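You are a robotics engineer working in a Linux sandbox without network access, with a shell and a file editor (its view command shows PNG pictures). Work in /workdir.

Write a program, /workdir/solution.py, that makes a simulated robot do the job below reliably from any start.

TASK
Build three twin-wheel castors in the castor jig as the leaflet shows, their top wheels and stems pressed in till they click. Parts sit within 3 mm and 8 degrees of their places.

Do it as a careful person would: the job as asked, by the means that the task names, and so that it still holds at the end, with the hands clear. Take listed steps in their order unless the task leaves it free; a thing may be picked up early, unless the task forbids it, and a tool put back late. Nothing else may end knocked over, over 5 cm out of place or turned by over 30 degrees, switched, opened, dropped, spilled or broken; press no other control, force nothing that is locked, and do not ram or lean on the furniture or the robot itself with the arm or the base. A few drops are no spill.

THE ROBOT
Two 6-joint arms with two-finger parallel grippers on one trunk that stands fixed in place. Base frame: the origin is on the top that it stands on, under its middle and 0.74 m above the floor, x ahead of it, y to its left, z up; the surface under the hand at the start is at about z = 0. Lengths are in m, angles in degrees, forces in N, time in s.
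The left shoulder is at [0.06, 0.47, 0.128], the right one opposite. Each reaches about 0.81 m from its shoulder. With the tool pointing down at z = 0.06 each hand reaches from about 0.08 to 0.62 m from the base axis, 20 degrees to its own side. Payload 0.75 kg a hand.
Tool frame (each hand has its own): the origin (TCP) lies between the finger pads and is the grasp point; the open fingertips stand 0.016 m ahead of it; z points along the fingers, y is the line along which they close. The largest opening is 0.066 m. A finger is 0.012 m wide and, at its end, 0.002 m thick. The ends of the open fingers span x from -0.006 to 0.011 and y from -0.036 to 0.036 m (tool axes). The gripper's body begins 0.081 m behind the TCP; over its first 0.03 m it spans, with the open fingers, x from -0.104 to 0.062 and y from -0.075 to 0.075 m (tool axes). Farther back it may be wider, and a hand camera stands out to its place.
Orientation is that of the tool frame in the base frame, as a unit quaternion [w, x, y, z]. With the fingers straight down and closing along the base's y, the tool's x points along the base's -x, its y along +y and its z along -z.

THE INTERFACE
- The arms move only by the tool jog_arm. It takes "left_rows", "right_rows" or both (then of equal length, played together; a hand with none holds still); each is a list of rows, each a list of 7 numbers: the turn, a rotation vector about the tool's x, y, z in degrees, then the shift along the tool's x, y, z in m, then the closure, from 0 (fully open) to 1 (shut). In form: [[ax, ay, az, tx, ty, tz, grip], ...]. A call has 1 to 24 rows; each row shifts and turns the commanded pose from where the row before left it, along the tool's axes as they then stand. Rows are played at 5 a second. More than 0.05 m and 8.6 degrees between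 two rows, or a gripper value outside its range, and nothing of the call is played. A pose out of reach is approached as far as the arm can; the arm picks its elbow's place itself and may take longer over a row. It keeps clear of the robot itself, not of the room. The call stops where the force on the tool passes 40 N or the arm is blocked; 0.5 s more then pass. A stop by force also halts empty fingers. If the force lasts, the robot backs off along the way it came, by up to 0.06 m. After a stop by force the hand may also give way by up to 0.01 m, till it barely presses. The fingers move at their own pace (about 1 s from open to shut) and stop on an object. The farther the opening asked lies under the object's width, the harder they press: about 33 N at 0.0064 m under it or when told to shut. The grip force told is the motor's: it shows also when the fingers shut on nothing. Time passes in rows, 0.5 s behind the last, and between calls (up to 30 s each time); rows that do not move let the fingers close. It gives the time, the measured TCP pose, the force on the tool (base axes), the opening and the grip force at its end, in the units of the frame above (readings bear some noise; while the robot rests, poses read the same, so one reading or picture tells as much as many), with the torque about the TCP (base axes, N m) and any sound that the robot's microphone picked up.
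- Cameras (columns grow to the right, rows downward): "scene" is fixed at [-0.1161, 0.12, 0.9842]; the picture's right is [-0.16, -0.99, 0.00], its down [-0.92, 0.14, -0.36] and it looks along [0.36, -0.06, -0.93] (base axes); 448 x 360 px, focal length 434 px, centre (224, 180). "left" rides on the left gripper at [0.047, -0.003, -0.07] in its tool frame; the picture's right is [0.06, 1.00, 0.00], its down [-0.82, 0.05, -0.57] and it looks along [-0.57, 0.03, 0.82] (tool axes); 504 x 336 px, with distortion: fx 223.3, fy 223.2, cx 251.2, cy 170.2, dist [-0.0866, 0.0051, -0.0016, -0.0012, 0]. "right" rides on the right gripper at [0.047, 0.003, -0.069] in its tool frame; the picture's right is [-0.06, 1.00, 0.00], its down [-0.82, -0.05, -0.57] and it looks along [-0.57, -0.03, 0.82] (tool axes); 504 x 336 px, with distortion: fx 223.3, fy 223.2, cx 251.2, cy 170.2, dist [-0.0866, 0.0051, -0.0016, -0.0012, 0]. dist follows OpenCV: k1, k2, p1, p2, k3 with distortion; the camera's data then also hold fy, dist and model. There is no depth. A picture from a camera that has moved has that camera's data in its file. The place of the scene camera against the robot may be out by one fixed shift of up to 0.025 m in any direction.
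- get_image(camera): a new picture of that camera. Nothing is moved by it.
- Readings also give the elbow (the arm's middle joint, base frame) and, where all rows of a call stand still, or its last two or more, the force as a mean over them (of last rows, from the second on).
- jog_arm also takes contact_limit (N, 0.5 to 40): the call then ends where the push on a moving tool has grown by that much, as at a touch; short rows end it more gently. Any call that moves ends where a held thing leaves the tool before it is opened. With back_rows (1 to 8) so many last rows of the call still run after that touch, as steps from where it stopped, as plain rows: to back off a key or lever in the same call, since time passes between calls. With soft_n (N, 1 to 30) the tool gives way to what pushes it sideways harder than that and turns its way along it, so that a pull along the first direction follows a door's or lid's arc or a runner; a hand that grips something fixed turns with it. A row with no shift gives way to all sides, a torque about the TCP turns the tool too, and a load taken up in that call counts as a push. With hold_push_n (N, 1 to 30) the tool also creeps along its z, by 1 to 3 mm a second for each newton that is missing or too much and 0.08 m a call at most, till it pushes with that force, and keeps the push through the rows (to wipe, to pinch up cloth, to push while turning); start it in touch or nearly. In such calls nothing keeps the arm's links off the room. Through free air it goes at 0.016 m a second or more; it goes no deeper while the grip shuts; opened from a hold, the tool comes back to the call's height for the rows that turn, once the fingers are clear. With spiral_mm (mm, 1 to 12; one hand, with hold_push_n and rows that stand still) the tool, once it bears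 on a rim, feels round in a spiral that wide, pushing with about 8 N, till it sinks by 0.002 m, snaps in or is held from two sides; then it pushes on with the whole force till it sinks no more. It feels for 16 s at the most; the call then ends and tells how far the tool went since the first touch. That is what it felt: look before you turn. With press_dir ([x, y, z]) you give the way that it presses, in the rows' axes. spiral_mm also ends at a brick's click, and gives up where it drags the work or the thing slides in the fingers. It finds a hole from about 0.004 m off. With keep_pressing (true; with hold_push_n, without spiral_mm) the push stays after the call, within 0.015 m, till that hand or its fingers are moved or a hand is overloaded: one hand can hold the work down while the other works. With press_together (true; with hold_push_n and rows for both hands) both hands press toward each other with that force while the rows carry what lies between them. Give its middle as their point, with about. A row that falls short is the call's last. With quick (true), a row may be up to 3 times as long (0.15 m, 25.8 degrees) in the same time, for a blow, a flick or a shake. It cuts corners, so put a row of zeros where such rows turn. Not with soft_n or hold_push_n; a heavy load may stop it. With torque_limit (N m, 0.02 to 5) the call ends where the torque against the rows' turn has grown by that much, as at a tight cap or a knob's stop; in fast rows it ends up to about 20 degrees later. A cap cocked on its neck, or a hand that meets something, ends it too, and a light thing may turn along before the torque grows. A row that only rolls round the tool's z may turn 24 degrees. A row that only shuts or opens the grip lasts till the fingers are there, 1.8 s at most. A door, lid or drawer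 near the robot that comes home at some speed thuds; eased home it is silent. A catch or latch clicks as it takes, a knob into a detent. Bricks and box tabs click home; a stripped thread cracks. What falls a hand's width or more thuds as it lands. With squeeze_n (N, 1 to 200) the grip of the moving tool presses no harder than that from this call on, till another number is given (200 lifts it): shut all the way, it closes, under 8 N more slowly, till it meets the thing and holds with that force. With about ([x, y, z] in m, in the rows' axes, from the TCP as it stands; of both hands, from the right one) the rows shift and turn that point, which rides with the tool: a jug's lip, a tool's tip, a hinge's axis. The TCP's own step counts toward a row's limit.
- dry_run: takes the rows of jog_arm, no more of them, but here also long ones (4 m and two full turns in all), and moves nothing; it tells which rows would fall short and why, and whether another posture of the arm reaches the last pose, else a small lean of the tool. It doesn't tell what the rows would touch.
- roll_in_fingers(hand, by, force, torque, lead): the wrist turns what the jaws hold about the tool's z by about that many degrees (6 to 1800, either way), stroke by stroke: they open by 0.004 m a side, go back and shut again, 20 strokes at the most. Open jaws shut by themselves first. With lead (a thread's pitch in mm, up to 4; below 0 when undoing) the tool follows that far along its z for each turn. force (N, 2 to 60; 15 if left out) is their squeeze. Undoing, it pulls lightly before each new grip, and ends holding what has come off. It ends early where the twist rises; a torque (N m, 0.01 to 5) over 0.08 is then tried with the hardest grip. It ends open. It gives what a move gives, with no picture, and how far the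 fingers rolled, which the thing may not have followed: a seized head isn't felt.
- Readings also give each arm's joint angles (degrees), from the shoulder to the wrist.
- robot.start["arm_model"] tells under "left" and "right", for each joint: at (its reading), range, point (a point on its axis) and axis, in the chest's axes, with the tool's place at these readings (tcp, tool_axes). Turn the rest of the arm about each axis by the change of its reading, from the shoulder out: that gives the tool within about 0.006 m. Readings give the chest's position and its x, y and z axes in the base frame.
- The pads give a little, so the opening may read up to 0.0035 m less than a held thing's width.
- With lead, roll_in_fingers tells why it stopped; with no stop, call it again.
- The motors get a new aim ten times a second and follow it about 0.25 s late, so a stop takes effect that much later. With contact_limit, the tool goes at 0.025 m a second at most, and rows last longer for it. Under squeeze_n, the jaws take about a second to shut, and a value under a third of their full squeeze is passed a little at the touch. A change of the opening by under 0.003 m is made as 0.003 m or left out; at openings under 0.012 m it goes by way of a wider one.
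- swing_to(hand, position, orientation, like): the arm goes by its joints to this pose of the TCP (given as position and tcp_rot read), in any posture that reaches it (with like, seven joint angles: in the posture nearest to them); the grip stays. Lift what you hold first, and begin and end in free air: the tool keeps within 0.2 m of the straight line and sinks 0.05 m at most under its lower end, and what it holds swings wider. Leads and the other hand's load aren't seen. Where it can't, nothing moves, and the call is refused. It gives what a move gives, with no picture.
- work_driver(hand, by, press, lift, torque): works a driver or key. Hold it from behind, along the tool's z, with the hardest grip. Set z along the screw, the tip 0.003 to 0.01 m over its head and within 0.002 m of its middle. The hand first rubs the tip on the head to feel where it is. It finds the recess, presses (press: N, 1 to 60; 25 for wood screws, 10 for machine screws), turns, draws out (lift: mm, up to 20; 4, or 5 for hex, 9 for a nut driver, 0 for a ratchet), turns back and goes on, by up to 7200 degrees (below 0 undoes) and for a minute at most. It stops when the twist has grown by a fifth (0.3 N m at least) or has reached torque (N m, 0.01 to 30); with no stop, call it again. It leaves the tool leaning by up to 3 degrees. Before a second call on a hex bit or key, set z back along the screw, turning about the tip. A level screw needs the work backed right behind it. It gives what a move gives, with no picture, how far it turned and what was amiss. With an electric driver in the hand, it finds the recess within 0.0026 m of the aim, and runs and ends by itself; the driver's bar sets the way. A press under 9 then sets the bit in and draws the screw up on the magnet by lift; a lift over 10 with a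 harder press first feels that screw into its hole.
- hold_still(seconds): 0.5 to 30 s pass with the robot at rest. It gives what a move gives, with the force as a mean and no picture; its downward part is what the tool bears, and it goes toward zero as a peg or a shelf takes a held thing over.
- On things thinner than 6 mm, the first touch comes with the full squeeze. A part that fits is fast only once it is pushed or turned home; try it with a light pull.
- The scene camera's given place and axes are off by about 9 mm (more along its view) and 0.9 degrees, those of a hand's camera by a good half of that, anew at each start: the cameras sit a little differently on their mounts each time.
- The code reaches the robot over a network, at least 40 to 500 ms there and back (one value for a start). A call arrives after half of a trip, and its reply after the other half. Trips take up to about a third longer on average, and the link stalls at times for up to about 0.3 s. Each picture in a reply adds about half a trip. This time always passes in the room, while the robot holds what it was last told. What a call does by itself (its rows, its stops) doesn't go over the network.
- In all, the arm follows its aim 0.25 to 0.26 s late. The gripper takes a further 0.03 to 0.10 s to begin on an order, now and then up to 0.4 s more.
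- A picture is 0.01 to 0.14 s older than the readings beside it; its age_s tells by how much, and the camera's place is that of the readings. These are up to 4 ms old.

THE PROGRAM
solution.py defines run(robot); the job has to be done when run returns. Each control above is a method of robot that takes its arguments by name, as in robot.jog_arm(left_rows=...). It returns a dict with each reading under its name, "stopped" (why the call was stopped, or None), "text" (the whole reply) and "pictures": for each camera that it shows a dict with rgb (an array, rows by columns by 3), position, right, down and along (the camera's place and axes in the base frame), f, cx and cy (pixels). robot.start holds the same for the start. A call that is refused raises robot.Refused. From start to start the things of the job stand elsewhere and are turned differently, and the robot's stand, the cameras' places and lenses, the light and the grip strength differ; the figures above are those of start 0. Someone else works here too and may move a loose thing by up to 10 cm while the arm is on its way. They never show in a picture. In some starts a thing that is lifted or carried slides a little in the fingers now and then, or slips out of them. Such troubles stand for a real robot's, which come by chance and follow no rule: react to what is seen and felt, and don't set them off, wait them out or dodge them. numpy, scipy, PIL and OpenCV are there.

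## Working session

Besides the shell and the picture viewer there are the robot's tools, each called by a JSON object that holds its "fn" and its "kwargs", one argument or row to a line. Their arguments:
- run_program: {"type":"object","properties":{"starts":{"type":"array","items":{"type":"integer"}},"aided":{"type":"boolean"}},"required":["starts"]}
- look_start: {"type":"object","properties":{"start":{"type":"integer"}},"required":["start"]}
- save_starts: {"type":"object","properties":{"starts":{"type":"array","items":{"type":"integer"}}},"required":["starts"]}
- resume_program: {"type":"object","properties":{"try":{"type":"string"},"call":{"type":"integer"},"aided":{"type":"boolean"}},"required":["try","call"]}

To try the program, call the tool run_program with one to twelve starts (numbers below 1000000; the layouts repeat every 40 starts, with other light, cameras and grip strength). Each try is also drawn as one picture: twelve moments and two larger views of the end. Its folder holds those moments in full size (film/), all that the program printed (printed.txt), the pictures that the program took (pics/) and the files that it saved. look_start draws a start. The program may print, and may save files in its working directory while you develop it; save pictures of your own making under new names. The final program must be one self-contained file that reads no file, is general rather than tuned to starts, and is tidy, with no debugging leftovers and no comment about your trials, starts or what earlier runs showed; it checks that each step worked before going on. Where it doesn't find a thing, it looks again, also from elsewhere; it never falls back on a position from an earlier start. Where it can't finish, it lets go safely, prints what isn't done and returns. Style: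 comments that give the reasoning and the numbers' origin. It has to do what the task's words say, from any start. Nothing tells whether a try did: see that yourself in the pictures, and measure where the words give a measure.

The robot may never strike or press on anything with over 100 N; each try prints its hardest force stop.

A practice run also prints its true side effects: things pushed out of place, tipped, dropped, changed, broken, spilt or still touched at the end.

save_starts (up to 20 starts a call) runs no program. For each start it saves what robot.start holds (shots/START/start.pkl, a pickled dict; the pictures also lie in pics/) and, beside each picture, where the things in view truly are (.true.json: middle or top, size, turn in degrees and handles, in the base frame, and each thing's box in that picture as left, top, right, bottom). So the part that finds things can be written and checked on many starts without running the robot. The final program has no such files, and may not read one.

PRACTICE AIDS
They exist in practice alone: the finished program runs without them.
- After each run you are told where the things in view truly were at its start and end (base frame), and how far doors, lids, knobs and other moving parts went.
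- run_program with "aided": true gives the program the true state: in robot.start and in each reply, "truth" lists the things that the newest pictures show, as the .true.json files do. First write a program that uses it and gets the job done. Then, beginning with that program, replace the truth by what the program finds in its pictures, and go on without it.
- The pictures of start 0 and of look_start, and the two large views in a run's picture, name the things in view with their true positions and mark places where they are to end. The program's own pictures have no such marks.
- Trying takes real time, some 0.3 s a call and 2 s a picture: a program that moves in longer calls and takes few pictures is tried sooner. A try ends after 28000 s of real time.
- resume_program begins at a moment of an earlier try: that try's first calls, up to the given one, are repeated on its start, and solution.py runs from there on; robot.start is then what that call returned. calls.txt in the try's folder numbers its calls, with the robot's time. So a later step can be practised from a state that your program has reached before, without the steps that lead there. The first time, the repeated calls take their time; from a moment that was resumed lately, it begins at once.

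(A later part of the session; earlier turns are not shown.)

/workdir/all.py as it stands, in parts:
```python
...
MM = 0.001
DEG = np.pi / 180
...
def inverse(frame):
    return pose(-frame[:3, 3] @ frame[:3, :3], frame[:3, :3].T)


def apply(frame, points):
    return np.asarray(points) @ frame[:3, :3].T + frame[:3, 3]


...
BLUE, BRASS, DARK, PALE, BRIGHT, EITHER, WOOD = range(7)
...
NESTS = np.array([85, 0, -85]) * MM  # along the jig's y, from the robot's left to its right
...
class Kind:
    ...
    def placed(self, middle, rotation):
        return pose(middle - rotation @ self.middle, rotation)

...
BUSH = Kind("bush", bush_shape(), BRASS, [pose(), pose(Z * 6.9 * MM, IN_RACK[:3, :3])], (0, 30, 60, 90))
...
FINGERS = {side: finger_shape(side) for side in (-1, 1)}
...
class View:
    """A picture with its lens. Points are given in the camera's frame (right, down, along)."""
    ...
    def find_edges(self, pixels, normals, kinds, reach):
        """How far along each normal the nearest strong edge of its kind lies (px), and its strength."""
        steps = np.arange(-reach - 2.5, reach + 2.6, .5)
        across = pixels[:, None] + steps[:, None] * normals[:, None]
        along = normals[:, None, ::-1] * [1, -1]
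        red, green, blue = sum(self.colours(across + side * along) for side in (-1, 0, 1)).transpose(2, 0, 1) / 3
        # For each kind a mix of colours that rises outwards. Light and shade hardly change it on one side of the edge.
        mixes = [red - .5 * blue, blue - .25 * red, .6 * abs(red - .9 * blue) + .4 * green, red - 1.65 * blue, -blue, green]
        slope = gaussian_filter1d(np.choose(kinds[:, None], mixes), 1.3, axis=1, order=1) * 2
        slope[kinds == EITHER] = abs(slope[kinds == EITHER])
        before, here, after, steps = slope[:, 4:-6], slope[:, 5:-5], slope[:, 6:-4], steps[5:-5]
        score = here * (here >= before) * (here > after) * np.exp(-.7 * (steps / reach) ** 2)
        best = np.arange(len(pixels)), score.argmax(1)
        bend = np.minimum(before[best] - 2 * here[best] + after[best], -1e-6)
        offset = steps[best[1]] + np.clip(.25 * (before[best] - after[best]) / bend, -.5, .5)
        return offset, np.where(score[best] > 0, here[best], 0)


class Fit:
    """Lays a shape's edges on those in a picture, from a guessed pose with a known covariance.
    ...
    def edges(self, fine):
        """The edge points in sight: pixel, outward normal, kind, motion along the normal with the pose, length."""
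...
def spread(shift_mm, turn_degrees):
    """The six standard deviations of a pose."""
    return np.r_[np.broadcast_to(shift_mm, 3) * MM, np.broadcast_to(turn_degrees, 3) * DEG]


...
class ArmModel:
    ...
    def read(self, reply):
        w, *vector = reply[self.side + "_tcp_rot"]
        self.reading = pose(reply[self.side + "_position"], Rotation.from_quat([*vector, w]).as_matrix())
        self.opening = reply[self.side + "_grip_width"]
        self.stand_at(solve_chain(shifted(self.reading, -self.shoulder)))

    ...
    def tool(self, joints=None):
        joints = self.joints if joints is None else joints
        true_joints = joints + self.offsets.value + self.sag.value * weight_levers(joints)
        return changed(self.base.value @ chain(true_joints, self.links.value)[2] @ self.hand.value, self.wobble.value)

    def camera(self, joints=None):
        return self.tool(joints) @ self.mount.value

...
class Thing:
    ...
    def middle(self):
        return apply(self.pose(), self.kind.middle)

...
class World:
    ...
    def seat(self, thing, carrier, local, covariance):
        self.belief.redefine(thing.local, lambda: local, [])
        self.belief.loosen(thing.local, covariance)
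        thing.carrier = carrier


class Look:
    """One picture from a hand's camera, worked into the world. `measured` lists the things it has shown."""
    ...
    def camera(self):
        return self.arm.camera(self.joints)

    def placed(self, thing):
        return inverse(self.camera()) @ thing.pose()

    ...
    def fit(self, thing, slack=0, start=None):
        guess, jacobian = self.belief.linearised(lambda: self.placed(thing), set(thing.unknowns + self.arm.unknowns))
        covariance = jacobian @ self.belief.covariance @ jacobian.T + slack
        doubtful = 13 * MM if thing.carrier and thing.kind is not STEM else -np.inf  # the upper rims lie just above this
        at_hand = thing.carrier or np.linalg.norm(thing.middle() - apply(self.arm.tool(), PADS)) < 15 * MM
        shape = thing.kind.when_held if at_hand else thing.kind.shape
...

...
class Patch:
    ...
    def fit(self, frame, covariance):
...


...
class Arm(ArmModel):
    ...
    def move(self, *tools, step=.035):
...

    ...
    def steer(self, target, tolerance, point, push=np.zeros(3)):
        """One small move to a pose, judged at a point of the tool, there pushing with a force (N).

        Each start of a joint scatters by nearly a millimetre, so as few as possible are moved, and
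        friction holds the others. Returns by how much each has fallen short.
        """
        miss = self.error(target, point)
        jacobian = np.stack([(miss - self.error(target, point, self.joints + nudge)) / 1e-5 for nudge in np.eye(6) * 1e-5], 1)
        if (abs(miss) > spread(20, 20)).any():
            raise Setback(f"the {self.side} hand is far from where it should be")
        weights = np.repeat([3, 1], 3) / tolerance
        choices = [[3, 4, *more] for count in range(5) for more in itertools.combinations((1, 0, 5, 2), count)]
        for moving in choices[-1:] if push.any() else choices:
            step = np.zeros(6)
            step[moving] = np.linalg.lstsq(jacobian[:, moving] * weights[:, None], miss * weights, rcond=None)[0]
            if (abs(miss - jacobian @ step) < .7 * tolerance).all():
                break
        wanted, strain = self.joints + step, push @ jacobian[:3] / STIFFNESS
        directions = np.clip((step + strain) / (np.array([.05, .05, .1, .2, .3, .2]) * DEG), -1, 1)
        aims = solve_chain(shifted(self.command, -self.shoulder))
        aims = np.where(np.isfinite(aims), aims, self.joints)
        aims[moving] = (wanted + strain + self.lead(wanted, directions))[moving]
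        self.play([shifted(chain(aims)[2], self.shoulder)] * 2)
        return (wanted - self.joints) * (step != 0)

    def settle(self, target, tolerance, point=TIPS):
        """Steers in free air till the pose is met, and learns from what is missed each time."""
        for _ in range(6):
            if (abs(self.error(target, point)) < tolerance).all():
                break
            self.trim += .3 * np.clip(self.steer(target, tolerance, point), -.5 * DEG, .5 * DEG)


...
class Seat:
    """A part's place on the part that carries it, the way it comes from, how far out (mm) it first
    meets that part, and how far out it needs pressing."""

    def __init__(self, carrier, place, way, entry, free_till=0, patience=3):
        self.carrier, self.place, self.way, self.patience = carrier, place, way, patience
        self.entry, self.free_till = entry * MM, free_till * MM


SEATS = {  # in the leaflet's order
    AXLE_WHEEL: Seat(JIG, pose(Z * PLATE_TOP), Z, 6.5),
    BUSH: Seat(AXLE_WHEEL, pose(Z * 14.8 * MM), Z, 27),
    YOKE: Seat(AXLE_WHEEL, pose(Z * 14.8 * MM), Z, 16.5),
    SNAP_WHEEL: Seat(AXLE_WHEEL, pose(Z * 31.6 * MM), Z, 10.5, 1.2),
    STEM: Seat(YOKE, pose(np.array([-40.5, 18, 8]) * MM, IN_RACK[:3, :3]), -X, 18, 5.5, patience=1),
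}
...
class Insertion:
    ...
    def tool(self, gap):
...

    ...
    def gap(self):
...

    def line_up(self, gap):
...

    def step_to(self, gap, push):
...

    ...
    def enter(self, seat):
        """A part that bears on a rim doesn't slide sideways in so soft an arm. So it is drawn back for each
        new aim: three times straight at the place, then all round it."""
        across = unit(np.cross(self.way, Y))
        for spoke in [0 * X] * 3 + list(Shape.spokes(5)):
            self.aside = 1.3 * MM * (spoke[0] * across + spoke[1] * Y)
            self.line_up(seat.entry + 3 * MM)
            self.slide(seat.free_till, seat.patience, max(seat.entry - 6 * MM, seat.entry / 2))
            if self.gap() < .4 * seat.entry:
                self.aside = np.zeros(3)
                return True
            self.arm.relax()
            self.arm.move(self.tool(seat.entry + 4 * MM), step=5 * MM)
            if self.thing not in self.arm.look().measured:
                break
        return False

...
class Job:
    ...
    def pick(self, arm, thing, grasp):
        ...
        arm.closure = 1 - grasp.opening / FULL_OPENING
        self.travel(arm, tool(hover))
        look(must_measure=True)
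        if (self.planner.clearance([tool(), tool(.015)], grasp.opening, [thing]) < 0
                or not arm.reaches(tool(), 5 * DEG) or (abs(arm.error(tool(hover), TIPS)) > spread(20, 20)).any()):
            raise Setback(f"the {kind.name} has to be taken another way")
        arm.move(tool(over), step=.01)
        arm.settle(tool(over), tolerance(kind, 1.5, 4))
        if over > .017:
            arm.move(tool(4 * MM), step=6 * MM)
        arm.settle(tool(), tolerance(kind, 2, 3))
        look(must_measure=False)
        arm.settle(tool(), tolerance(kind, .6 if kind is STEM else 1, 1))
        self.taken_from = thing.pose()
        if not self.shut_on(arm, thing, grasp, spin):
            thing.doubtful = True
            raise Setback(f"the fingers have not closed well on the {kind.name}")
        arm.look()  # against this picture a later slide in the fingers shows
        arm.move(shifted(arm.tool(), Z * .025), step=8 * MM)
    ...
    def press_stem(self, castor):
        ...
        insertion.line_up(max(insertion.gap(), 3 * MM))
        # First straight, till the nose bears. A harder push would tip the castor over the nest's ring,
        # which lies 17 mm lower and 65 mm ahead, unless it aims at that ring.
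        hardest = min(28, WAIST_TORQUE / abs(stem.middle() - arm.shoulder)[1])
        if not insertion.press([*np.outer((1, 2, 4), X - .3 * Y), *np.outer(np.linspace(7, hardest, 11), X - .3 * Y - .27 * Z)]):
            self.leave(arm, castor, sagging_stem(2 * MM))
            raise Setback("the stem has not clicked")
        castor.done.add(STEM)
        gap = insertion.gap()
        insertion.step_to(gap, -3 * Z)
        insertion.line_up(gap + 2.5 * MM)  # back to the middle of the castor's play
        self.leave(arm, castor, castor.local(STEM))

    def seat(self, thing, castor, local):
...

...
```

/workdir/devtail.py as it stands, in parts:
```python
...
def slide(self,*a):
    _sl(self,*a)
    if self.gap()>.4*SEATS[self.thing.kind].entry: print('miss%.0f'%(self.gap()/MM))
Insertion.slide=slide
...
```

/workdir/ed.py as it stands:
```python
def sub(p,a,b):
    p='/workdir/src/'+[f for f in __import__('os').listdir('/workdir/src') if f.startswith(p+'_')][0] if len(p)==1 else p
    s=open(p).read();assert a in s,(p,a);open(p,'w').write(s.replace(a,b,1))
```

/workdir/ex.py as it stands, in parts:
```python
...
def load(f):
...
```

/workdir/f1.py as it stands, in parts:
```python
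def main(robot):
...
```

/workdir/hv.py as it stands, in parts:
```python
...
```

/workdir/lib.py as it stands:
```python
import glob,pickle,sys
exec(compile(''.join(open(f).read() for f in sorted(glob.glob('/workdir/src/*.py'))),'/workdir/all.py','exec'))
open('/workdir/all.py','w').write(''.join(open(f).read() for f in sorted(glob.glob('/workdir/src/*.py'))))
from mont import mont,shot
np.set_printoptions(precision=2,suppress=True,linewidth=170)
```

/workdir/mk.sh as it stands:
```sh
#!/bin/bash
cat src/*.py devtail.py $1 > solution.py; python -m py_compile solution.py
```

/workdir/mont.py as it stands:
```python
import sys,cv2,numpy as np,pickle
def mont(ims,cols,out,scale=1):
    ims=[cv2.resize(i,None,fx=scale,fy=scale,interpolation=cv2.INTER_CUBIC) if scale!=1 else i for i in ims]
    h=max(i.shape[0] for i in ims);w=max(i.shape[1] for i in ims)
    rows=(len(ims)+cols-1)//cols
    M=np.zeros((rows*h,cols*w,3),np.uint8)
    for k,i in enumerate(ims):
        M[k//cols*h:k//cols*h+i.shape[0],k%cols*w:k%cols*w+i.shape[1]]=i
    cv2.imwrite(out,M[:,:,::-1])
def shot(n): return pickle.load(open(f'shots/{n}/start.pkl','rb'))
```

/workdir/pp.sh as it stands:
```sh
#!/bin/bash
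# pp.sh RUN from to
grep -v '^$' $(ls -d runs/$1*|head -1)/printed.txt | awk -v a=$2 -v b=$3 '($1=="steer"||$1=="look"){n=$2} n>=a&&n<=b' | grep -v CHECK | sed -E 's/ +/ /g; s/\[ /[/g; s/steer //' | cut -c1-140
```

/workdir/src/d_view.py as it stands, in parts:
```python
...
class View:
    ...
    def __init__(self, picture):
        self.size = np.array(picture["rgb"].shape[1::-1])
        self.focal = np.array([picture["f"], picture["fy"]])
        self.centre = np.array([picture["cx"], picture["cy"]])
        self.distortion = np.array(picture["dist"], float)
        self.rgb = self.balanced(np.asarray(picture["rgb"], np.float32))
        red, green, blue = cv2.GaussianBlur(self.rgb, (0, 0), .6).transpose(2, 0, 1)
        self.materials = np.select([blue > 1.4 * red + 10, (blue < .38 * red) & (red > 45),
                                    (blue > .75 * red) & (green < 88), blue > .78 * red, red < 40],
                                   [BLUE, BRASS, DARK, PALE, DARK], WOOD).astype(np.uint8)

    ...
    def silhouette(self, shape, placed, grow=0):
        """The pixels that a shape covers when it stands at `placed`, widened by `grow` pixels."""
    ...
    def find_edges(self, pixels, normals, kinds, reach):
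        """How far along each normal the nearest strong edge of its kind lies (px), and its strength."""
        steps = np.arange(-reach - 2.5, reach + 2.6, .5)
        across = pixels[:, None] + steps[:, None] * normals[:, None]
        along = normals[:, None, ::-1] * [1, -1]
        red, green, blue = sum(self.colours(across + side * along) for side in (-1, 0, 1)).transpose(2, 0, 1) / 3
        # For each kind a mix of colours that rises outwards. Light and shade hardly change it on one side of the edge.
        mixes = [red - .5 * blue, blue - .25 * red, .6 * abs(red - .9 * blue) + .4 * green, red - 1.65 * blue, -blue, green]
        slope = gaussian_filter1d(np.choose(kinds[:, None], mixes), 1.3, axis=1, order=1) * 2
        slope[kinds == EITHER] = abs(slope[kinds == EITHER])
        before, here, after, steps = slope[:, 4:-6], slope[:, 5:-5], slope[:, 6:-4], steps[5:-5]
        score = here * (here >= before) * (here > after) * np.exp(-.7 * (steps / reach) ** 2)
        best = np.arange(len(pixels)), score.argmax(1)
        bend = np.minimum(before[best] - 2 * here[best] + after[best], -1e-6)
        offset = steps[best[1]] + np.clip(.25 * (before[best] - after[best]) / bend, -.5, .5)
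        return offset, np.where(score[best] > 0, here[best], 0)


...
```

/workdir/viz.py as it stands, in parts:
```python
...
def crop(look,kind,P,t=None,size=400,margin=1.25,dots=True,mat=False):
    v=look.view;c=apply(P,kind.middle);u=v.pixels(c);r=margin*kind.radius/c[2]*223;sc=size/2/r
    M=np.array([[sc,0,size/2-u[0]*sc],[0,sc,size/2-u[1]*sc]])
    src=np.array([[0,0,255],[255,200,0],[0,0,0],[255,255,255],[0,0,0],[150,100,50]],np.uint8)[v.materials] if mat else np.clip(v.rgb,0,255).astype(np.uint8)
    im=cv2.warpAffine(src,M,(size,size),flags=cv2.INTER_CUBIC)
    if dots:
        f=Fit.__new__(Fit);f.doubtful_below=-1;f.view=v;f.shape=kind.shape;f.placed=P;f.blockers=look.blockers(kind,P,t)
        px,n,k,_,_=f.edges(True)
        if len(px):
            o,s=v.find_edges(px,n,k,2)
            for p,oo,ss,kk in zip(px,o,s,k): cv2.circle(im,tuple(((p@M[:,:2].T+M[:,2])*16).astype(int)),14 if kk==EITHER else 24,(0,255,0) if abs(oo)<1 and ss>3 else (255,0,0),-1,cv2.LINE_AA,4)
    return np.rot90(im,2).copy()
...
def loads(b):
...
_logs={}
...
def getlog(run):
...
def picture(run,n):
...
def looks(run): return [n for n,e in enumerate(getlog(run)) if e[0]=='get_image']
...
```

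```bash
cd /workdir && ./pp.sh 027_start31 705 890 | grep -B1 miss | grep -v '^--' | paste - - | cut -c1-110; python ts.py 027_start31 813 820 stem;python ts.py 027_start31 813 820 yoke;  ./pp.sh 027_start32 565 627 | grep -B1 miss | grep -v '^--' | paste - - | cut -c1-110
```

```text
 715 [-5. 1.3 0.5 -0.1 0.6 -0. ] 012345 push 1 [-12.3, -10.2, 1.0] z 35.4 x 279.7 	miss14
 723 [-4.7 1.7 0.6 0. 0.3 0.1] 012345 push 1 [-11.2, -9.2, 1.1] z 35.5 x 280.0 	miss14
 734 [-4.7 2. 0.6 0.1 0.6 -0.1] 012345 push 1 [-10.3, -8.8, 2.6] z 34.2 x 280.0 	miss14
 741 [-5.4 0.5 -0. -0.2 0.8 -0.1] 012345 push 1 [-12.6, -10.7, 1.1] z 34.5 x 279.6 	miss15
 748 [-5.5 0.9 -0. -0.2 0.9 -0.1] 012345 push 1 [-12.7, -9.9, -0.3] z 36.0 x 279.8 	miss14
 754 [1.1 2.5 1.8 0. -0.9 -0.4] 0234 push 0 [-5.3, -5.1, -0.1] z 37.7 x 280.1 	miss14
 761 [-3.7 2.8 0.8 0. 0.4 0.1] 012345 push 1 [-12.0, -10.1, 0.9] z 35.3 x 279.8 	miss15
 817 [-3.6 1.2 0.9 -0.2 0.5 0.5] 012345 push 1 [-13.2, -10.7, 3.3] z 35.9 x 286.8 	miss8
 827 [-3.9 0.8 1.6 -0.6 0.4 0.3] 012345 push 1 [-1.7, 4.0, 1.3] z 36.5 x 286.4 	miss8
 837 [-4. 1.7 1.2 0. 0.2 0.4] 012345 push 1 [-14.2, -11.7, 3.5] z 36.2 x 286.3 	miss8
 846 [-4.4 1.4 0.3 0.1 0.5 0.4] 012345 push 1 [-12.7, -10.9, 1.8] z 34.0 x 285.9 	miss8
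 856 [-5.2 1.4 0.2 -0.3 0.6 0.5] 012345 push 1 [-12.0, -8.0, 2.8] z 34.8 x 280.1 	miss14
 865 [-3.7 1.1 0.8 0.1 0.7 0.3] 012345 push 1 [-11.6, -12.0, 1.9] z 36.8 x 286.6 	miss8
 874 [-4.6 1.2 0.6 -0.1 0.8 0.3] 012345 push 1 [-13.6, -11.3, 2.2] z 36.7 x 285.7 	miss9
 883 [-4.6 2.5 2.4 0. 0.5 0.1] 012345 push 1 [-12.6, -11.1, 5.9] z 37.0 x 285.7 	miss9
813 2 w14.3 [ 252. -162.   34.] -96.0 90 in tool [ 7.  5. 12.]  
814 2 w14.3 [ 253. -162.   34.] -95.0 89 in tool [ 6.  5. 12.]  
815 2 w14.3 [ 260. -163.   36.] -96.0 90 in tool [ 6.  5. 11.]  
816 2 w14.3 [ 260. -163.   35.] -96.0 90 in tool [ 6.  4. 12.]  
817 2 w14.3 [ 260. -163.   35.] -95.0 90 in tool [ 6.  5. 12.]  
818 2 w14.3 [ 260. -163.   36.] -95.0 90 in tool [ 6.  5. 12.]  
819 6 w14.3 [ 248. -159.   37.] -97.0 90 in tool [ 6.  5. 12.]  
813 2 w14.3 [ 294. -185.   35.] -96.0 90 in tool [-37. -15.   8.]  
814 2 w14.3 [ 294. -185.   35.] -96.0 91 in tool [-36. -16.   7.]  
815 2 w14.3 [ 293. -185.   35.] -96.0 89 in tool [-28. -15.  10.]  
816 2 w14.3 [ 293. -185.   35.] -95.0 90 in tool [-28. -15.   9.]  
817 2 w14.3 [ 293. -185.   35.] -95.0 90 in tool [-28. -16.   9.]  
818 2 w14.3 [ 293. -185.   36.] -95.0 89 in tool [-28. -16.   9.]  
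819 6 w14.3 [ 292. -184.   35.] -94.0 90 in tool [-39. -18.  12.]  
 586 [-5.3 -0.2 -1.1 -0. 0.7 -0.3] 012345 push 2 [-12.9, 10.4, 1.0] z 33.3 x 270.8 	miss13
 596 [-3.8 -0.8 0.1 0. 0.4 -0.1] 012345 push 2 [-10.4, 10.0, 1.4] z 34.7 x 276.5 	miss8
 604 [-3.9 -0.3 -0.3 0.4 0.6 0.2] 012345 push 2 [-11.4, 10.9, 1.3] z 34.3 x 276.4 	miss8
 613 [-4.2 -0.1 0.5 0.1 0.4 0.1] 012345 push 2 [-10.9, 9.2, 1.6] z 33.7 x 276.0 	miss8
 621 [-4.8 -0.7 -1.2 0.2 0.2 -0.4] 012345 push 2 [-1.0, -8.2, -2.1] z 33.0 x 275.3 	miss9
```

```bash
cd /workdir && cat > end.py <<'E'
# last known truth of every part near the jig, relative to its nest
from lib import *
for d in [d for r in sys.argv[1:] for d in sorted(glob.glob(f'runs/{r}*'))]:
    log=pickle.load(open(d+'/log.pkl','rb'));T=log[-1][2].get('truth') or log[-2][2].get('truth')
    if not T: continue
    st=[t['centre'] for t in log[0][2]['truth'] if 'stem' in t['name']];jx=round((st[0][0]+.068)/.005)*.005;jy=round((max(s[1] for s in st)+.215)/.05)*.05;bad=[]
    for t in T:
        k=t['name'].split()[-1] if 'wheel' not in t['name'] else t['name'][:4]
        if k=='leaflet': continue
        o=dict(axle=(0,0,33),bush=(0,0,35),yoke=(-12.4,0,35),snap=(0,0,52),stem=(-40.4,18,34))[k]
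        e=min((np.array(t['centre'])/MM-o-[jx/MM,(jy+n)/MM,0] for n in NESTS),key=np.linalg.norm);a=t['yaw']+90 if k in('yoke','stem') else 0;tl=min(t['tilt']%90,-t['tilt']%90)
        if np.linalg.norm(e)>2.05 or abs(a)>3 or tl>1 or abs(e[2])>.5: bad.append('%s %s %d %d'%(k,e.round(1).tolist(),a,tl))
    print(d[5:],len(T),'; '.join(bad))
E
python end.py 027 | cut -c1-260; python ts.py 027_start35 560 610 stem | cut -c1-40 | paste - - -
```

```text
027_start2 12 yoke [-0.6, -2.0, 0.0] 1 2
027_start28 14 
027_start30 14 
027_start31 14 stem [61.4, -119.0, -26.0] 1 7
027_start32 13 stem [-0.6, 0.0, 0.0] 1 2; stem [51.4, 115.0, -26.0] -41 7
027_start33 14 stem [52.4, -144.0, -26.0] 36 7; stem [102.4, -118.0, -26.0] 34 7
027_start34 11 yoke [-0.6, -2.0, 0.0] 1 0; stem [-27.6, -147.0, -13.0] 0 0; stem [-27.6, -194.0, -13.0] 0 0; snap [147.0, -133.0, -44.0] 0 0; stem [-27.6, -239.0, -13.0] 0 0
027_start35 15 axle [0.0, 0.0, 1.0] 0 3; bush [-1.0, 0.0, 2.0] 0 3; yoke [-1.6, -1.0, 1.0] 0 5; snap [-1.0, 0.0, 1.0] 0 3; stem [-1.6, -1.0, -1.0] -7 5
027_start36 12 yoke [0.4, -1.0, 0.0] 0 2; stem [0.4, 0.0, 0.0] 0 2
027_start37 12 
027_start38 12 yoke [-1.6, -1.0, 0.0] 4 0; stem [-55.6, 12.0, -26.0] 40 7; stem [67.4, -173.0, -26.0] 33 7
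027_start39 14 yoke [-1.6, 1.0, 0.0] 0 2; stem [-1.6, 1.0, 0.0] 0 2
560 17 w28.1 [381.  13.   8.] -103.0 97 	562 7 w28.1 [381.  13.   8.] -103.0 97 i	563 2 w28.1 [381.  13.   8.] -103.0 97 i
564 2 w28.1 [381.  13.   8.] -103.0 97 i	566 2 w28.1 [381.  13.   8.] -103.0 97 i	567 2 w28.1 [381.  13.   8.] -103.0 97 i
568 2 w28.1 [381.  13.   8.] -103.0 97 i	569 2 w28.1 [381.  13.   8.] -103.0 97 i	570 2 w28.1 [381.  13.   8.] -103.0 97 i
571 3 w14.2 [382.  13.   8.] -103.0 97 i	573 7 w14.2 [381.  15.  32.] -103.0 97 i	574 12 w14.2 [237.   3.  35.] -88.0 90 i
576 2 w14.2 [244.   4.  34.] -87.0 90 in	577 2 w14.2 [244.   1.  34.] -88.0 90 in	578 2 w14.2 [249.   1.  34.] -88.0 90 in
579 2 w14.2 [249.   0.  34.] -88.0 90 in	580 2 w14.2 [258.   5.  35.] -87.0 90 in	582 2 w14.2 [258.   5.  35.] -87.0 90 in
583 3 w27.4 [257.   5.  32.] -102.0 99 i	584 8 w27.4 [257.   5.  32.] -102.0 99 i	586 7 w22.4 [257.   5.  32.] -102.0 99 i
588 2 w22.4 [257.   5.  32.] -102.0 99 i	589 2 w22.4 [257.   5.  32.] -102.0 99 i	590 2 w22.4 [257.   5.  32.] -102.0 99 i
591 2 w22.4 [257.   5.  32.] -102.0 99 i	593 3 w9.6 [257.   6.  32.] -108.0 100 i	594 3 w9.6 [257.   2.  34.] -93.0 92 in 
595 2 w9.6 [257.   2.  34.] -93.0 92 in 	596 2 w9.6 [258.   2.  34.] -94.0 92 in 	597 2 w9.6 [257.   3.  34.] -93.0 91 in 
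598 2 w9.6 [262.   4.  34.] -93.0 92 in 	599 2 w9.6 [265.   3.  34.] -93.0 92 in 	600 2 w9.6 [265.   2.  34.] -93.0 92 in 
601 2 w9.6 [265.   2.  34.] -93.0 92 in 	602 2 w9.6 [265.   2.  34.] -93.0 92 in 	603 2 w9.6 [265.   2.  34.] -93.0 92 in 
604 2 w9.6 [265.   2.  34.] -95.0 93 in 	605 2 w9.6 [265.   1.  34.] -96.0 94 in 	606 2 w9.6 [266.   2.  34.] -95.0 93 in 
607 3 w9.6 [265.   2.  33.] -95.0 93 in 	608 2 w9.6 [263.   5.  33.] -97.0 94 in 	609 2 w9.6 [263.   4.  33.] -96.0 94 in 
```

```bash
cd /workdir && ./pp.sh 027_start35 598 616; python ts.py 027_start35 602 625 axle | cut -c1-40 | paste - - -; python end.py 023 024 | cut -c1-150
```

```text
 598 [3. 1.2 0.8 0.1 -0.6 0.3] 012345 push 1 [-5.6, 12.9, -0.2] z 35.4 x 278.2 
 599 [1.9 0.4 0.5 0.2 -0.3 -0.2] 012345 push 2 [-8.5, 14.2, -1.1] z 35.1 x 281.0 
 600 [-0.7 -0.7 0.8 -0.1 -0.3 -0.4] 012345 push 4 [-13.9, 18.4, 1.1] z 35.4 x 281.3 
 601 [-0.9 -1.2 0.8 -0.2 -0.3 -0.4] 012345 push 8 [-12.3, 10.6, 6.5] z 35.4 x 281.4 
 602 [-0.9 -1.3 0.7 -0.2 -0.3 -0.4] 012345 push 9 [-15.0, 15.5, 4.2] z 35.3 x 281.5 
 603 [-0.9 -1.6 0.6 -0.2 -0.3 -0.7] 012345 push 11 [-15.8, 11.6, 6.0] z 35.2 x 281.6 
 604 [-0.8 -1.6 0.2 -0.2 -0.3 -0.6] 012345 push 12 [-18.6, 17.2, 6.6] z 34.8 x 281.8 
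 605 [-0.9 -2.1 -0.2 -0.1 -0.3 -0.6] 012345 push 14 [-16.8, 9.7, 8.0] z 34.4 x 281.9 
 606 [-0.1 -1.8 -0.1 0.1 -0.4 -0.6] 012345 push 15 [-22.6, 21.6, 5.4] z 34.5 x 282.9 snap
 607 [-1.1 -0.9 -0.7 0.1 0.1 0. ] 012345 push 3 [-4.4, 5.3, 7.4] z 33.9 x 281.8 
 608 [0.1 1.9 -1.3 0.8 0.7 0.1] 134 push 0 [5.0, -15.4, 0.3] z 33.3 x 280.4 
 609 [0.3 1.4 -1.3 0.4 0.8 0.4] 134 push 0 [5.4, -13.1, -0.3] z 33.3 x 280.6 
 610 [1. 1.3 -1.3 0.4 0.1 -0.1] 0134 push 0 [5.7, -11.7, -1.7] z 33.3 x 281.3 
 611 [1. 0.2 -1.3 0.1 0.1 0.1] 134 push 0 [5.0, -11.1, -2.8] z 33.3 x 281.4 
 612 [0.5 0. -1.2 -0. 0.2 0. ] 134 push 0 [5.3, -12.9, -2.2] z 33.4 x 280.8 
 613 [0.2 0.5 -1.1 0.1 0.2 0. ] 134 push 0 [5.4, -11.5, -4.0] z 33.5 x 280.5 
602 2 w9.6 [306. -16.  33.] 95.0 0 in to	603 2 w9.6 [306. -16.  33.] 95.0 0 in to	604 2 w9.6 [306. -16.  33.] 95.0 0 in to
605 2 w9.6 [306. -16.  33.] 96.0 0 in to	606 2 w9.6 [306. -16.  33.] 96.0 0 in to	607 3 w9.6 [305. -16.  34.] 96.0 2 in to
608 2 w9.6 [304. -14.  34.] 96.0 3 in to	609 2 w9.6 [304. -14.  34.] 96.0 3 in to	610 2 w9.6 [305. -14.  35.] 96.0 4 in to
611 2 w9.6 [305. -15.  35.] 96.0 4 in to	612 2 w9.6 [305. -15.  35.] 96.0 4 in to	613 2 w9.6 [305. -15.  35.] 95.0 4 in to
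614 2 w9.6 [305. -15.  35.] 95.0 4 in to	615 3 w22.4 [305. -15.  34.] 95.0 3 in t	616 8 w22.4 [305. -15.  34.] 95.0 3 in t
618 21 w22.4 [305. -15.  34.] 95.0 3 in 	619 21 w66.0 [305. -15.  34.] 95.0 3 in 	621 8 w66.0 [ 305. -100.   33.] -159.0 0
623 8 w66.0 [ 306. -185.   33.] 115.0 0 		
023_start1 12 yoke [-0.6, 0.0, 0.0] 0 2; stem [-0.6, 0.0, 0.0] 1 2
023_start10 12 yoke [0.4, -1.0, 0.0] 0 2; yoke [-1.6, 0.0, 0.0] 0 2; stem [-1.6, 0.0, 0.0] 0 2; stem [-0.6, -1.0, 0.0] 1 2
023_start4 14 yoke [-0.6, -1.0, 0.0] 0 2; stem [29.4, -100.0, -26.0] -84 7; stem [-0.6, -1.0, 0.0] 0 2
023_start5 12 axle [0.0, 0.0, 1.0] 0 3; yoke [-0.6, -1.0, 1.0] 1 4; snap [-1.0, 1.0, 1.0] 0 3; stem [-0.6, -1.0, -1.0] 0 4
023_start8 15 yoke [0.4, -1.0, 0.0] 0 2; stem [-27.6, -148.0, -13.0] 0 0; stem [0.4, -1.0, 0.0] 0 2
023_start9 14 yoke [0.4, -1.0, 0.0] 0 2; stem [0.4, -0.0, 0.0] 0 2
024_start11 15 yoke [-0.6, 0.0, 0.0] 0 2; yoke [-0.6, -1.0, 0.0] -1 2; stem [-0.6, -1.0, 0.0] 0 2; stem [-0.6, -0.0, 0.0] 1 2
024_start12 15 yoke [-1.6, -1.0, 0.0] 0 2; stem [-1.6, 0.0, 0.0] 1 2
024_start13 12 
024_start14 12 yoke [1.4, 6.0, 0.0] -29 0; stem [-12.6, 8.0, -17.0] -77 43
024_start15 13 
024_start16 13 
024_start18 15 bush [-73.0, -311.0, 274.0] 0 19; yoke [91.4, 51.0, -27.0] 14 0; yoke [-4.6, 228.0, -27.0] -4 0; yoke [104.4, 244.0, -27.0] 20 0; snap 
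024_start19 13 yoke [67.4, 87.0, -27.0] 7 0; yoke [-14.6, 214.0, -27.0] -6 0; bush [-3.0, 6.0, 38.0] 0 8; snap [-116.0, -290.0, -44.0] 0 0; stem [-27.
024_start20 15 yoke [77.4, 59.0, -27.0] 14 0; yoke [43.4, 197.0, -27.0] -9 0; bush [-111.0, 97.0, -28.0] 0 0; yoke [105.4, 323.0, -27.0] 27 0; snap [1
024_start21 15 
024_start3 11 yoke [-0.6, -1.0, 0.0] 0 2; stem [-0.6, -1.0, 0.0] 0 2
024_start7 14 yoke [-0.6, -1.0, 0.0] 0 2; stem [-0.6, -1.0, 0.0] -1 2; stem [-24.6, -237.0, -13.0] 1 0
```

```bash
cd /workdir && cat > pr.py <<'E'
from lib import *
from collections import Counter
C=[Counter() for _ in range(4)]
for d in [d for r in sys.argv[1:] for d in sorted(glob.glob(f'runs/{r}*'))]:
    log=pickle.load(open(d+'/log.pkl','rb'))
    if 'truth' not in log[0][2]: continue
    for n,(name,k,r) in enumerate(log):
        if name!='jog_arm' or r.get('heard')!='snap': continue
        s='left' if 'left_rows' in k else 'right'
        if r[s+'_grip_width']>.02: continue
        m=next(i for i in range(n,n+20) if log[i][2][s+'_grip_width']>.015);p=np.array(r[s+'_position'])
        for c,i in zip(C,(n,n+1,m-1,m+1)):
            T=log[i][2]['truth'];t,y=[min([t for t in T if key in t['name']],key=lambda t:np.linalg.norm(t['centre']-p-[.04,-.018,0])) for key in('snap','yoke')]
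            c['%+d/%d/%d'%((round(t['centre'][0]/MM)+45)%100-50,t['tilt'],abs(y['tilt']-90))]+=1
for c in C: print(' '.join('%s:%d'%x for x in c.most_common()))
E
python pr.py 023 024 027
```

```text
+1/0/2:36 +1/0/1:12 -49/0/2:9 -49/1/1:2 +0/1/3:2 +0/1/2:2 +1/1/1:1 +1/0/0:1 +1/1/0:1 -49/0/1:1 +2/2/0:1
+0/1/2:17 +0/1/3:8 +0/2/3:7 +1/0/2:6 +0/0/2:5 -1/3/4:4 -50/0/2:3 -50/1/3:2 -1/2/3:2 +0/0/1:2 +49/3/4:2 +0/2/2:1 -49/1/2:1 -50/1/2:1 -50/2/3:1 +1/0/0:1 +0/0/0:1 -49/0/2:1 -50/0/1:1 +1/0/1:1 +1/1/0:1
+0/1/2:12 +0/2/3:6 +0/0/2:4 +0/2/2:4 +1/0/1:3 +0/1/3:3 -1/2/2:2 -2/5/4:2 -50/1/2:2 +0/2/1:2 +49/4/3:2 -1/1/2:2 +1/0/0:2 +0/0/1:2 -1/1/1:2 -49/0/2:1 -50/0/1:1 -50/2/3:1 -1/3/3:1 -1/2/1:1 -1/3/2:1 -50/1/3:1 -1/2/3:1 +49/2/2:1 -1/2/4:1 +48/6/4:1 +1/1/1:1 -50/1/1:1 -49/0/1:1 -2/3/3:1 -2/4/4:1 +0/1/1:1 -1/4/4:1
+0/0/1:22 +1/0/1:22 -49/0/1:7 +0/0/2:7 -50/0/2:3 +1/0/2:3 -1/3/4:1 +49/0/2:1 -50/0/1:1 -1/3/5:1
```

```bash
cd /workdir && ./pp.sh 027_start35 400 412; python ts.py 027_start35 400 412 stem;  ./pp.sh 027_start31 914 924; python ts.py 027_start31 914 924 stem
```

```text
 look 400 right st st 
EX@392(83a/97,z13,e11)
== plan stem [225.88 -404.33] middle right 0 0.7s call 401
 look 403 right ji le st st st 
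 405 [1. 1.2 1.3 0.4 0. -0.1] 34 push 0 [2.9, 0.9, -3.0] z 33.9 x 224.7 
 407 [2.9 1.3 3.7 0.4 -0.6 -0.2] 1234 push 0 [0.2, 1.5, 3.5] z 16.4 x 226.5 
 408 [-1. -0. 1.1 -0. 0.8 -0.2] 134 push 0 [-0.4, -0.1, 1.8] z 13.8 x 222.6 
 look 409 right st st st 
 410 [-1.6 0.1 0.1 0.1 0.9 -0.2] 34 push 0 [-1.0, -0.8, 1.9] z 12.9 x 222.1 
 411 [-1.6 0.1 0. 0.1 0.9 -0.2] 34 push 0 [-0.9, 0.4, 2.7] z 12.8 x 222.1 
 412 [1.1 0.5 -0.4 0. 0.1 -0.3] 34 push 0 [1.8, -0.5, 3.3] z 12.4 x 224.8 
401 24 w28.1 [ 237. -315.   21.] -90.0 90 in tool [ 72. -75.  57.]  
402 12 w28.1 [ 237. -406.   21.] -90.0 90 in tool [ 8.  1. 52.]  
404 6 w28.1 [ 237. -406.   21.] -90.0 90 in tool [ 7.  0. 28.]  
405 2 w28.1 [ 237. -406.   21.] -90.0 90 in tool [ 5.  0. 29.]  
406 6 w28.1 [ 237. -406.   21.] -90.0 90 in tool [ 6. -0. 14.]  
407 2 w28.1 [ 237. -406.   21.] -90.0 90 in tool [ 6. -1. 11.]  
408 2 w28.1 [ 237. -406.   21.] -90.0 90 in tool [2. 1. 8.]  
410 2 w28.1 [ 237. -406.   21.] -90.0 90 in tool [2. 1. 8.]  
411 2 w28.1 [ 237. -406.   21.] -90.0 90 in tool [2. 1. 8.]  
 look 914 right ji le 
EX@906(83/97,z8,e7)
== plan stem [350.41 -280.92] right right 1 0.2s call 915
 look 916 right ji le to* st 
 918 [1. 0.6 3.7 0.1 -0. -0.1] 134 push 0 [-2.2, -2.8, 2.1] z 22.8 x 351.3 
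Setback: the right hand is far from where it should be.
== plan stem [350.64 -280.82] right right 1 0.1s call 919
 look 920 right ji le st 
 922 [1.4 1.4 3.9 0.2 -0.4 -0. ] 134 push 0 [-2.7, -0.6, 1.8] z 22.9 x 351.8 
Setback: the right hand is far from where it should be.
== plan stem [350.71 -280.8 ] right right 1 0.1s call 923
 look 924 right ji le st 
915 23 w27.9 [ 344. -283.    8.] -83.0 97 in tool [13.  6. 67.]  
917 8 w27.9 [ 344. -283.    8.] -83.0 97 in tool [ 9.  4. 31.]  
918 2 w27.9 [ 344. -283.    8.] -83.0 97 in tool [ 6.  4. 30.]  
919 6 w27.9 [ 344. -283.    8.] -83.0 97 in tool [13.  5. 67.]  
921 8 w27.9 [ 344. -283.    8.] -83.0 97 in tool [ 8.  4. 30.]  
922 2 w27.9 [ 344. -283.    8.] -83.0 97 in tool [ 7.  4. 30.]  
923 6 w27.9 [ 344. -283.    8.] -83.0 97 in tool [13.  6. 65.]  
```

```bash
cd /workdir && grep -v '^$' runs/027_start35/printed.txt | grep -B9 -A6 "far from" | grep -v CHECK| sed -E 's/ +/ /g; s/\[ /[/g; s/steer //' | cut -c1-120; grep -v '^$' runs/027_start35/printed.txt | grep -B2 -A3 "another way" | grep -v CHECK| sed -E 's/ +/ /g; s/\[ /[/g; s/steer //' | cut -c1-120;  python hv.py top:027_start34:332 bu:027_start39:156 st:027_start35:470 2>&1 | tail -3
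```

```text
 423 [-0.6 -1.8 0.1 -0.3 0.2 -0.4] 134 push 0 [-0.8, -0.3, 1.3] z 35.0 x 255.9 
 424 [0.5 0.6 0.6 0.4 0. -0.6] 34 push 0 [-0.1, 0.3, 1.1] z 35.5 x 257.0 
 425 [-0.3 0.4 0.7 0.9 -0.4 -0. ] 01345 push 0 [-0.6, -0.7, 2.3] z 35.6 x 262.2 
 426 [-1.1 -0.7 -0. 1.5 0.1 -0.1] 01345 push 0 [-3.4, -4.8, 1.2] z 34.9 x 266.6 
 427 [0.6 0.5 0.6 2.3 -0.5 -0.1] 0134 push 0 [-1.3, -1.3, 1.2] z 35.5 x 272.7 
 look 428 right ji le to* yo* st* held [0. 0. -0. 0. 0. 0.] 14.5
 look 432 right ji le to* yo* yo* 
 look 434 right ji le to* yo* 
Setback: the right hand is far from where it should be.
 look 436 right ji le to* yo* 
 437 [1.6 4.4 4.5 0.9 -0.2 0.3] 1234 push 0 [0.4, 0.9, 3.2] z 45.7 x 246.1 
 438 [-0.7 -3.2 -1.1 -1.3 0.6 0.1] 134 push 0 [-1.5, -1.7, 0.5] z 40.0 x 243.8 
 439 [0.2 -0.6 -2.4 -0.6 0.2 0.2] 34 push 0 [2.1, 5.5, 1.0] z 38.7 x 244.6 
 440 [-0.5 -1.3 1.8 -1.1 0.7 0.3] 134 push 0 [-1.3, -4.4, 2.9] z 29.9 x 243.9 
== plan stem [227.12 -312.98] right right 0 0.5s call 468
 look 469 right ji le st st 
Setback: the stem has to be taken another way.
== plan stem [227.17 -312.98] right right 1 0.4s call 470
 look 471 right le st st 
    arm=loads(open(rundir(run)+'/look_%04d.bin'%n,'rb').read());lk=Look(arm.world,arm,picture(run,n))
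              ~~~~^^^^^^^^^^^^^^^^^^^^^^^^^^^^^^^^^^^^^
FileNotFoundError: [Errno 2] No such file or directory: '/workdir/runs/027_start35/look_0470.bin'
```

```bash
cd /workdir && python - <<'E'
from ed import sub
sub('j','''    """A part's place on the part that carries it, the way it comes from, how far out (mm) it first
    meets that part, and how far out it needs pressing."""

    def __init__(self, carrier, place, way, entry, free_till=0, patience=3):
        self.carrier, self.place, self.way, self.patience = carrier, place, way, patience
        self.entry, self.free_till = entry * MM, free_till * MM
''','''    """A part's place on the part that carries it, the way it comes from, and how far out (mm) it first
    meets that part, is surely past its rim, and needs pressing."""

    def __init__(self, carrier, place, way, entry, sure, free_till=0, patience=3):
        self.carrier, self.place, self.way, self.patience = carrier, place, way, patience
        self.entry, self.sure, self.free_till = entry * MM, sure * MM, free_till * MM
''')
sub('j','Z, 6.5),','Z, 6.5, 2.6),');sub('j','Z, 27),','Z, 27, 11),');sub('j','Z, 16.5),','Z, 16.5, 6.5),');sub('j','Z, 10.5, 1.2)','Z, 10.5, 4.2, 1.2)');sub('j','-X, 18, 5.5,','-X, 18, 9.5, 5.5,')
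sub('j','self.gap() < .4 * seat.entry','self.gap() < seat.sure')
sub('h','''            self.trim += .3 * np.clip(self.steer(target, tolerance, point), -.5 * DEG, .5 * DEG)
''','''            before, short = self.joints, self.steer(target, tolerance, point)
            stuck = abs(self.joints - before) < .04 * DEG
            self.trim += np.where(stuck, .7, .3) * np.clip(short, -.5 * DEG, .5 * DEG)
''')
sub('h','spread(20, 20)','spread(25, 20)')
sub('j','''        if over > .017:
            arm.move(tool(4 * MM), step=6 * MM)
''','''        arm.move(tool(4 * MM), step=6 * MM)
''')
sub('j','''        gap = insertion.gap()
        insertion.step_to(gap, -3 * Z)
        insertion.line_up(gap + 2.5 * MM)  # back to the middle of the castor's play
''','''        insertion.step_to(insertion.gap(), 5 * (X - .3 * Y))  # eased off at once, the arm would spring back and tilt the castor
''')
sub('f1.py','.4*SEATS[self.thing.kind].entry','SEATS[self.thing.kind].sure')
E
python hv.py bu:027_start39:156 st:027_start35:469 2>&1 | tail -3; python sv.py
```

```text
bu:027_start39:156 [313.  53.   8.] [0.8 0.7 0.3] len 94 sup 0.54 sur 1 | sup 0.63 sur 0 [-0.1 -0.5  0.1  0.  -0.   0. ]
st:027_start35:469 [ 227. -313.   22.] [0.2 0.6 1. ] len 151 sup 0.93 sur 1 | sup 0.84 sur 0 [-0.2  0.   0.   1.  -0.  -0. ]
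t1 [ 0 -3] 6 32333 | 10 [ 5 -4] 10 33333 | t4 [-3 -1] 12 33333 | t5 [ 2 -3] 12 33333 | t8 [-6  5] 16 32333 | t9 [-1 -3] 9 23343 | 11 [-3  1] 14 33333 | 12 [3 1] 6 33333 | 13 [-3 -6] 12 33333 | 14 [-4 -3] 7 33333 | 15 [3 4] 10 33333 | 16 [-4 -2] 16 33333 | 18 [-1 -1] 8 32333 | 19 [-1  3] 16 33333 | 20 [0 1] 12 33333 | 21 [-7 -1] 12 23343 | t3 [ 0 -6] 10 33333 | t7 [-1  2] 6 23343 | 22 [ 0 -1] 14 33323 | 24 [ 0 -2] 12 33333 | 26 [4 1] 14 33333 | 23 [-2 -8] 16 32333 | 25 [1 2] 9 33333 | 27 [-4 -3] 7 31333 | 29 [0 1] 6 33333Traceback (most recent call last):
  File "<stdin>", line 32, in <module>
  File "/workdir/ed.py", line 3, in sub
    s=open(p).read();assert a in s,(p,a);open(p,'w').write(s.replace(a,b,1))
                            ^^^^^^
AssertionError: ('f1.py', '.4*SEATS[self.thing.kind].entry')
```

View /workdir/v/a.png

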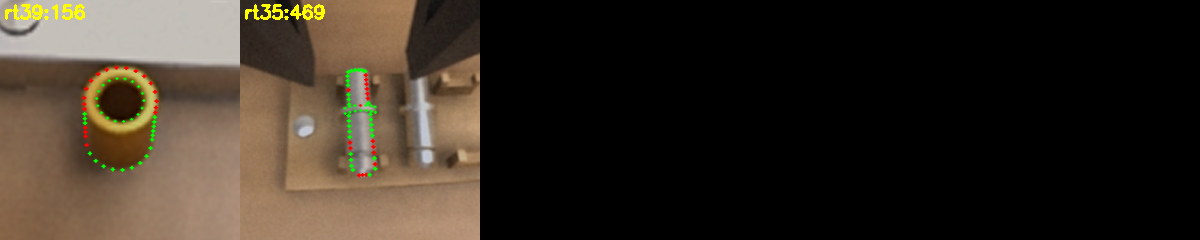

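```bash
cd /workdir && sed -i 's/\.4\*SEATS\[self.thing.kind\].entry/SEATS[self.thing.kind].sure/' devtail.py && cat > b4.py <<'E'
from viz import *
from viz import _logs
from multiprocessing import Pool
def one(d):
    log=getlog(d);out=[];L=looks(d)
    for n in L[6:60]:
        arm=loads(open(d+'/look_%04d.bin'%n,'rb').read());w=arm.world
        if not w.jig: continue
        lk=None;items=[]
        for t in [t for t in w.things if t.kind is BUSH]:
            c=apply(inverse(arm.camera()),t.middle())
            if c[2]<.02 or abs(c[0]/c[2])>1.2 or abs(c[1]/c[2])>.8: continue
            T=[x for e in log[max(1,n-2):n+1] for x in e[2].get('truth',[]) if 'bush' in x['name'] and np.linalg.norm(x['centre']-t.middle())<.015]
            if not T: continue
            lk=lk or Look(w,arm,picture(d,n));f,J=lk.fit(t)
            if f.length>15: items.append((lk.placed(t),J@w.belief.covariance@J.T,[(next((k for k,v in vars(lib).items() if isinstance(v,Kind) and v.shape is s),None) or (1 if s is FINGERS[1] else -1),p) for s,p in f.blockers],f.doubtful_below,'held' if t is arm.held else 'seated' if t.carrier else 'far' if c[2]>.2 else 'near'))
        if items: out.append((d,n,log[n][2]['pictures'][arm.side],items))
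    _logs.clear();return out
if __name__=='__main__':
    D=sum(Pool(2).map(one,sorted(glob.glob('runs/02[347]*')),1),[]);pickle.dump(D,open('b4.pkl','wb'));print(len(D))
E
python b4.py; cat > b5.py <<'E'
from viz import *
import inspect,textwrap
D=pickle.load(open('b4.pkl','rb'))[::2];V=[]
for d,n,p,items in D:
    p=dict(p);p['rgb']=cv2.imdecode(p['rgb'],1);v=View(p);V+=[(v,P,C,[(FINGERS[s] if s in(1,-1) else getattr(lib,s).shape,q) for s,q in b],db,tag) for P,C,b,db,tag in items]
src=textwrap.dedent(inspect.getsource(View.find_edges))
for mix in ['blue - .25 * red','blue - .4 * green','1.2*(blue - .5 * green)','1.5*(blue - .6 * green)','1.3*(blue - .75 * green+.2*red)']:
    g=dict(vars(lib));exec(src.replace('blue - .25 * red',mix),g);View.find_edges=g['find_edges'];R={}
    for v,P,C,b,db,tag in V:
        f=Fit(v,BUSH.shape,P,C,b,None,db);px,nr,k,sl,l=f.edges(True)
        o=v.find_edges(px,nr,k,2.5)[0][k!=EITHER] if len(px) else [0]
        R.setdefault(tag,[]).append((f.support,np.median(o),np.median(abs(o-np.median(o)))))
    print(mix,' | '.join('%s %d %s %s'%(t,len(r),np.percentile(np.array(r)[:,0],[2,10,50]).round(2),np.nanmean(r,0)[1:].round(2)) for t,r in sorted(R.items())))
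E
python b5.py 2>/dev/null
```

```text
816
blue - .25 * red far 109 [0.53 0.62 0.83] [-0.51  0.39] | held 91 [0.33 0.54 1.  ] [-0.33  0.21] | near 195 [0.42 0.71 0.94] [-0.13  0.38] | seated 107 [0.76 0.79 1.  ] [-0.15  0.21]
blue - .4 * green far 109 [0.55 0.68 0.87] [-0.5   0.35] | held 91 [0.17 0.63 1.  ] [-0.34  0.2 ] | near 195 [0.44 0.73 0.96] [-0.16  0.35] | seated 107 [0.75 0.8  1.  ] [-0.19  0.19]
1.2*(blue - .5 * green) far 109 [0.57 0.75 0.92] [-0.45  0.31] | held 91 [0.17 0.54 1.  ] [-0.35  0.19] | near 195 [0.42 0.78 1.  ] [-0.18  0.31] | seated 107 [0.75 0.87 1.  ] [-0.18  0.16]
1.5*(blue - .6 * green) far 109 [0.62 0.8  0.97] [-0.39  0.27] | held 91 [0.17 0.54 1.  ] [-0.36  0.18] | near 195 [0.37 0.85 1.  ] [-0.21  0.28] | seated 107 [0.74 0.8  1.  ] [-0.15  0.15]
1.3*(blue - .75 * green+.2*red) far 109 [0.62 0.78 0.94] [-0.44  0.29] | held 91 [0.17 0.54 1.  ] [-0.36  0.19] | near 195 [0.41 0.83 0.99] [-0.2   0.32] | seated 107 [0.75 0.87 1.  ] [-0.22  0.17]
```

```bash
cd /workdir && sed -i 's/blue - .25 \* red, /1.5 * blue - .9 * green, /' src/d_view.py && sed -i '/^src=/,$d' b5.py && cat >> b5.py <<'E'
for rule in ['(blue<.38*red)&(red>45)','(blue<.55*green)&(red>45)','(blue<.6*green)&(red>45)','(blue<.64*green-3)&(red>45)','(blue<.68*green-8)','(blue<.7*green-12)']:
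    R=[]
    for v,P,C,b,db,tag in V:
        if tag!='far': continue
        red,green,blue=cv2.GaussianBlur(v.rgb,(0,0),.6).transpose(2,0,1);m=eval(rule);s=v.silhouette(BUSH.shape,P)
        _,lab,st,_=cv2.connectedComponentsWithStats(np.uint8(m));ids=np.unique(lab[s&m]);a=max([st[i,4] for i in ids]+[0])
        R.append((a/s.sum(),a,(st[1:,4]>25).sum()))
    R=np.array(R);print(rule,np.percentile(R[:,0],[3,10,50,90,100]).round(2),(R[:,1]>25).mean().round(2),R[:,2].mean().round(2))
E
python b5.py
```

```text
(blue<.38*red)&(red>45) [0.17 0.44 0.58 0.7  0.78] 0.94 2.43
(blue<.55*green)&(red>45) [0.22 0.51 0.63 0.75 0.83] 0.97 2.41
(blue<.6*green)&(red>45) [0.51 0.62 0.75 0.83 0.93] 0.99 2.57
(blue<.64*green-3)&(red>45) [0.53 0.65 0.78 0.85 0.95] 1.0 2.55
(blue<.68*green-8) [0.51 0.62 0.76 0.85 0.96] 1.0 2.5
(blue<.7*green-12) [0.45 0.56 0.7  0.78 0.93] 0.98 2.37
```

```bash
cd /workdir && sed -i 's/(blue < .38 \* red) & (red > 45),/blue < .68 * green - 8,/' src/d_view.py && ./mk.sh f1.py; df -h . | tail -1
```

```text
/dev/vda        252G  7.1G   75G   9% /
```

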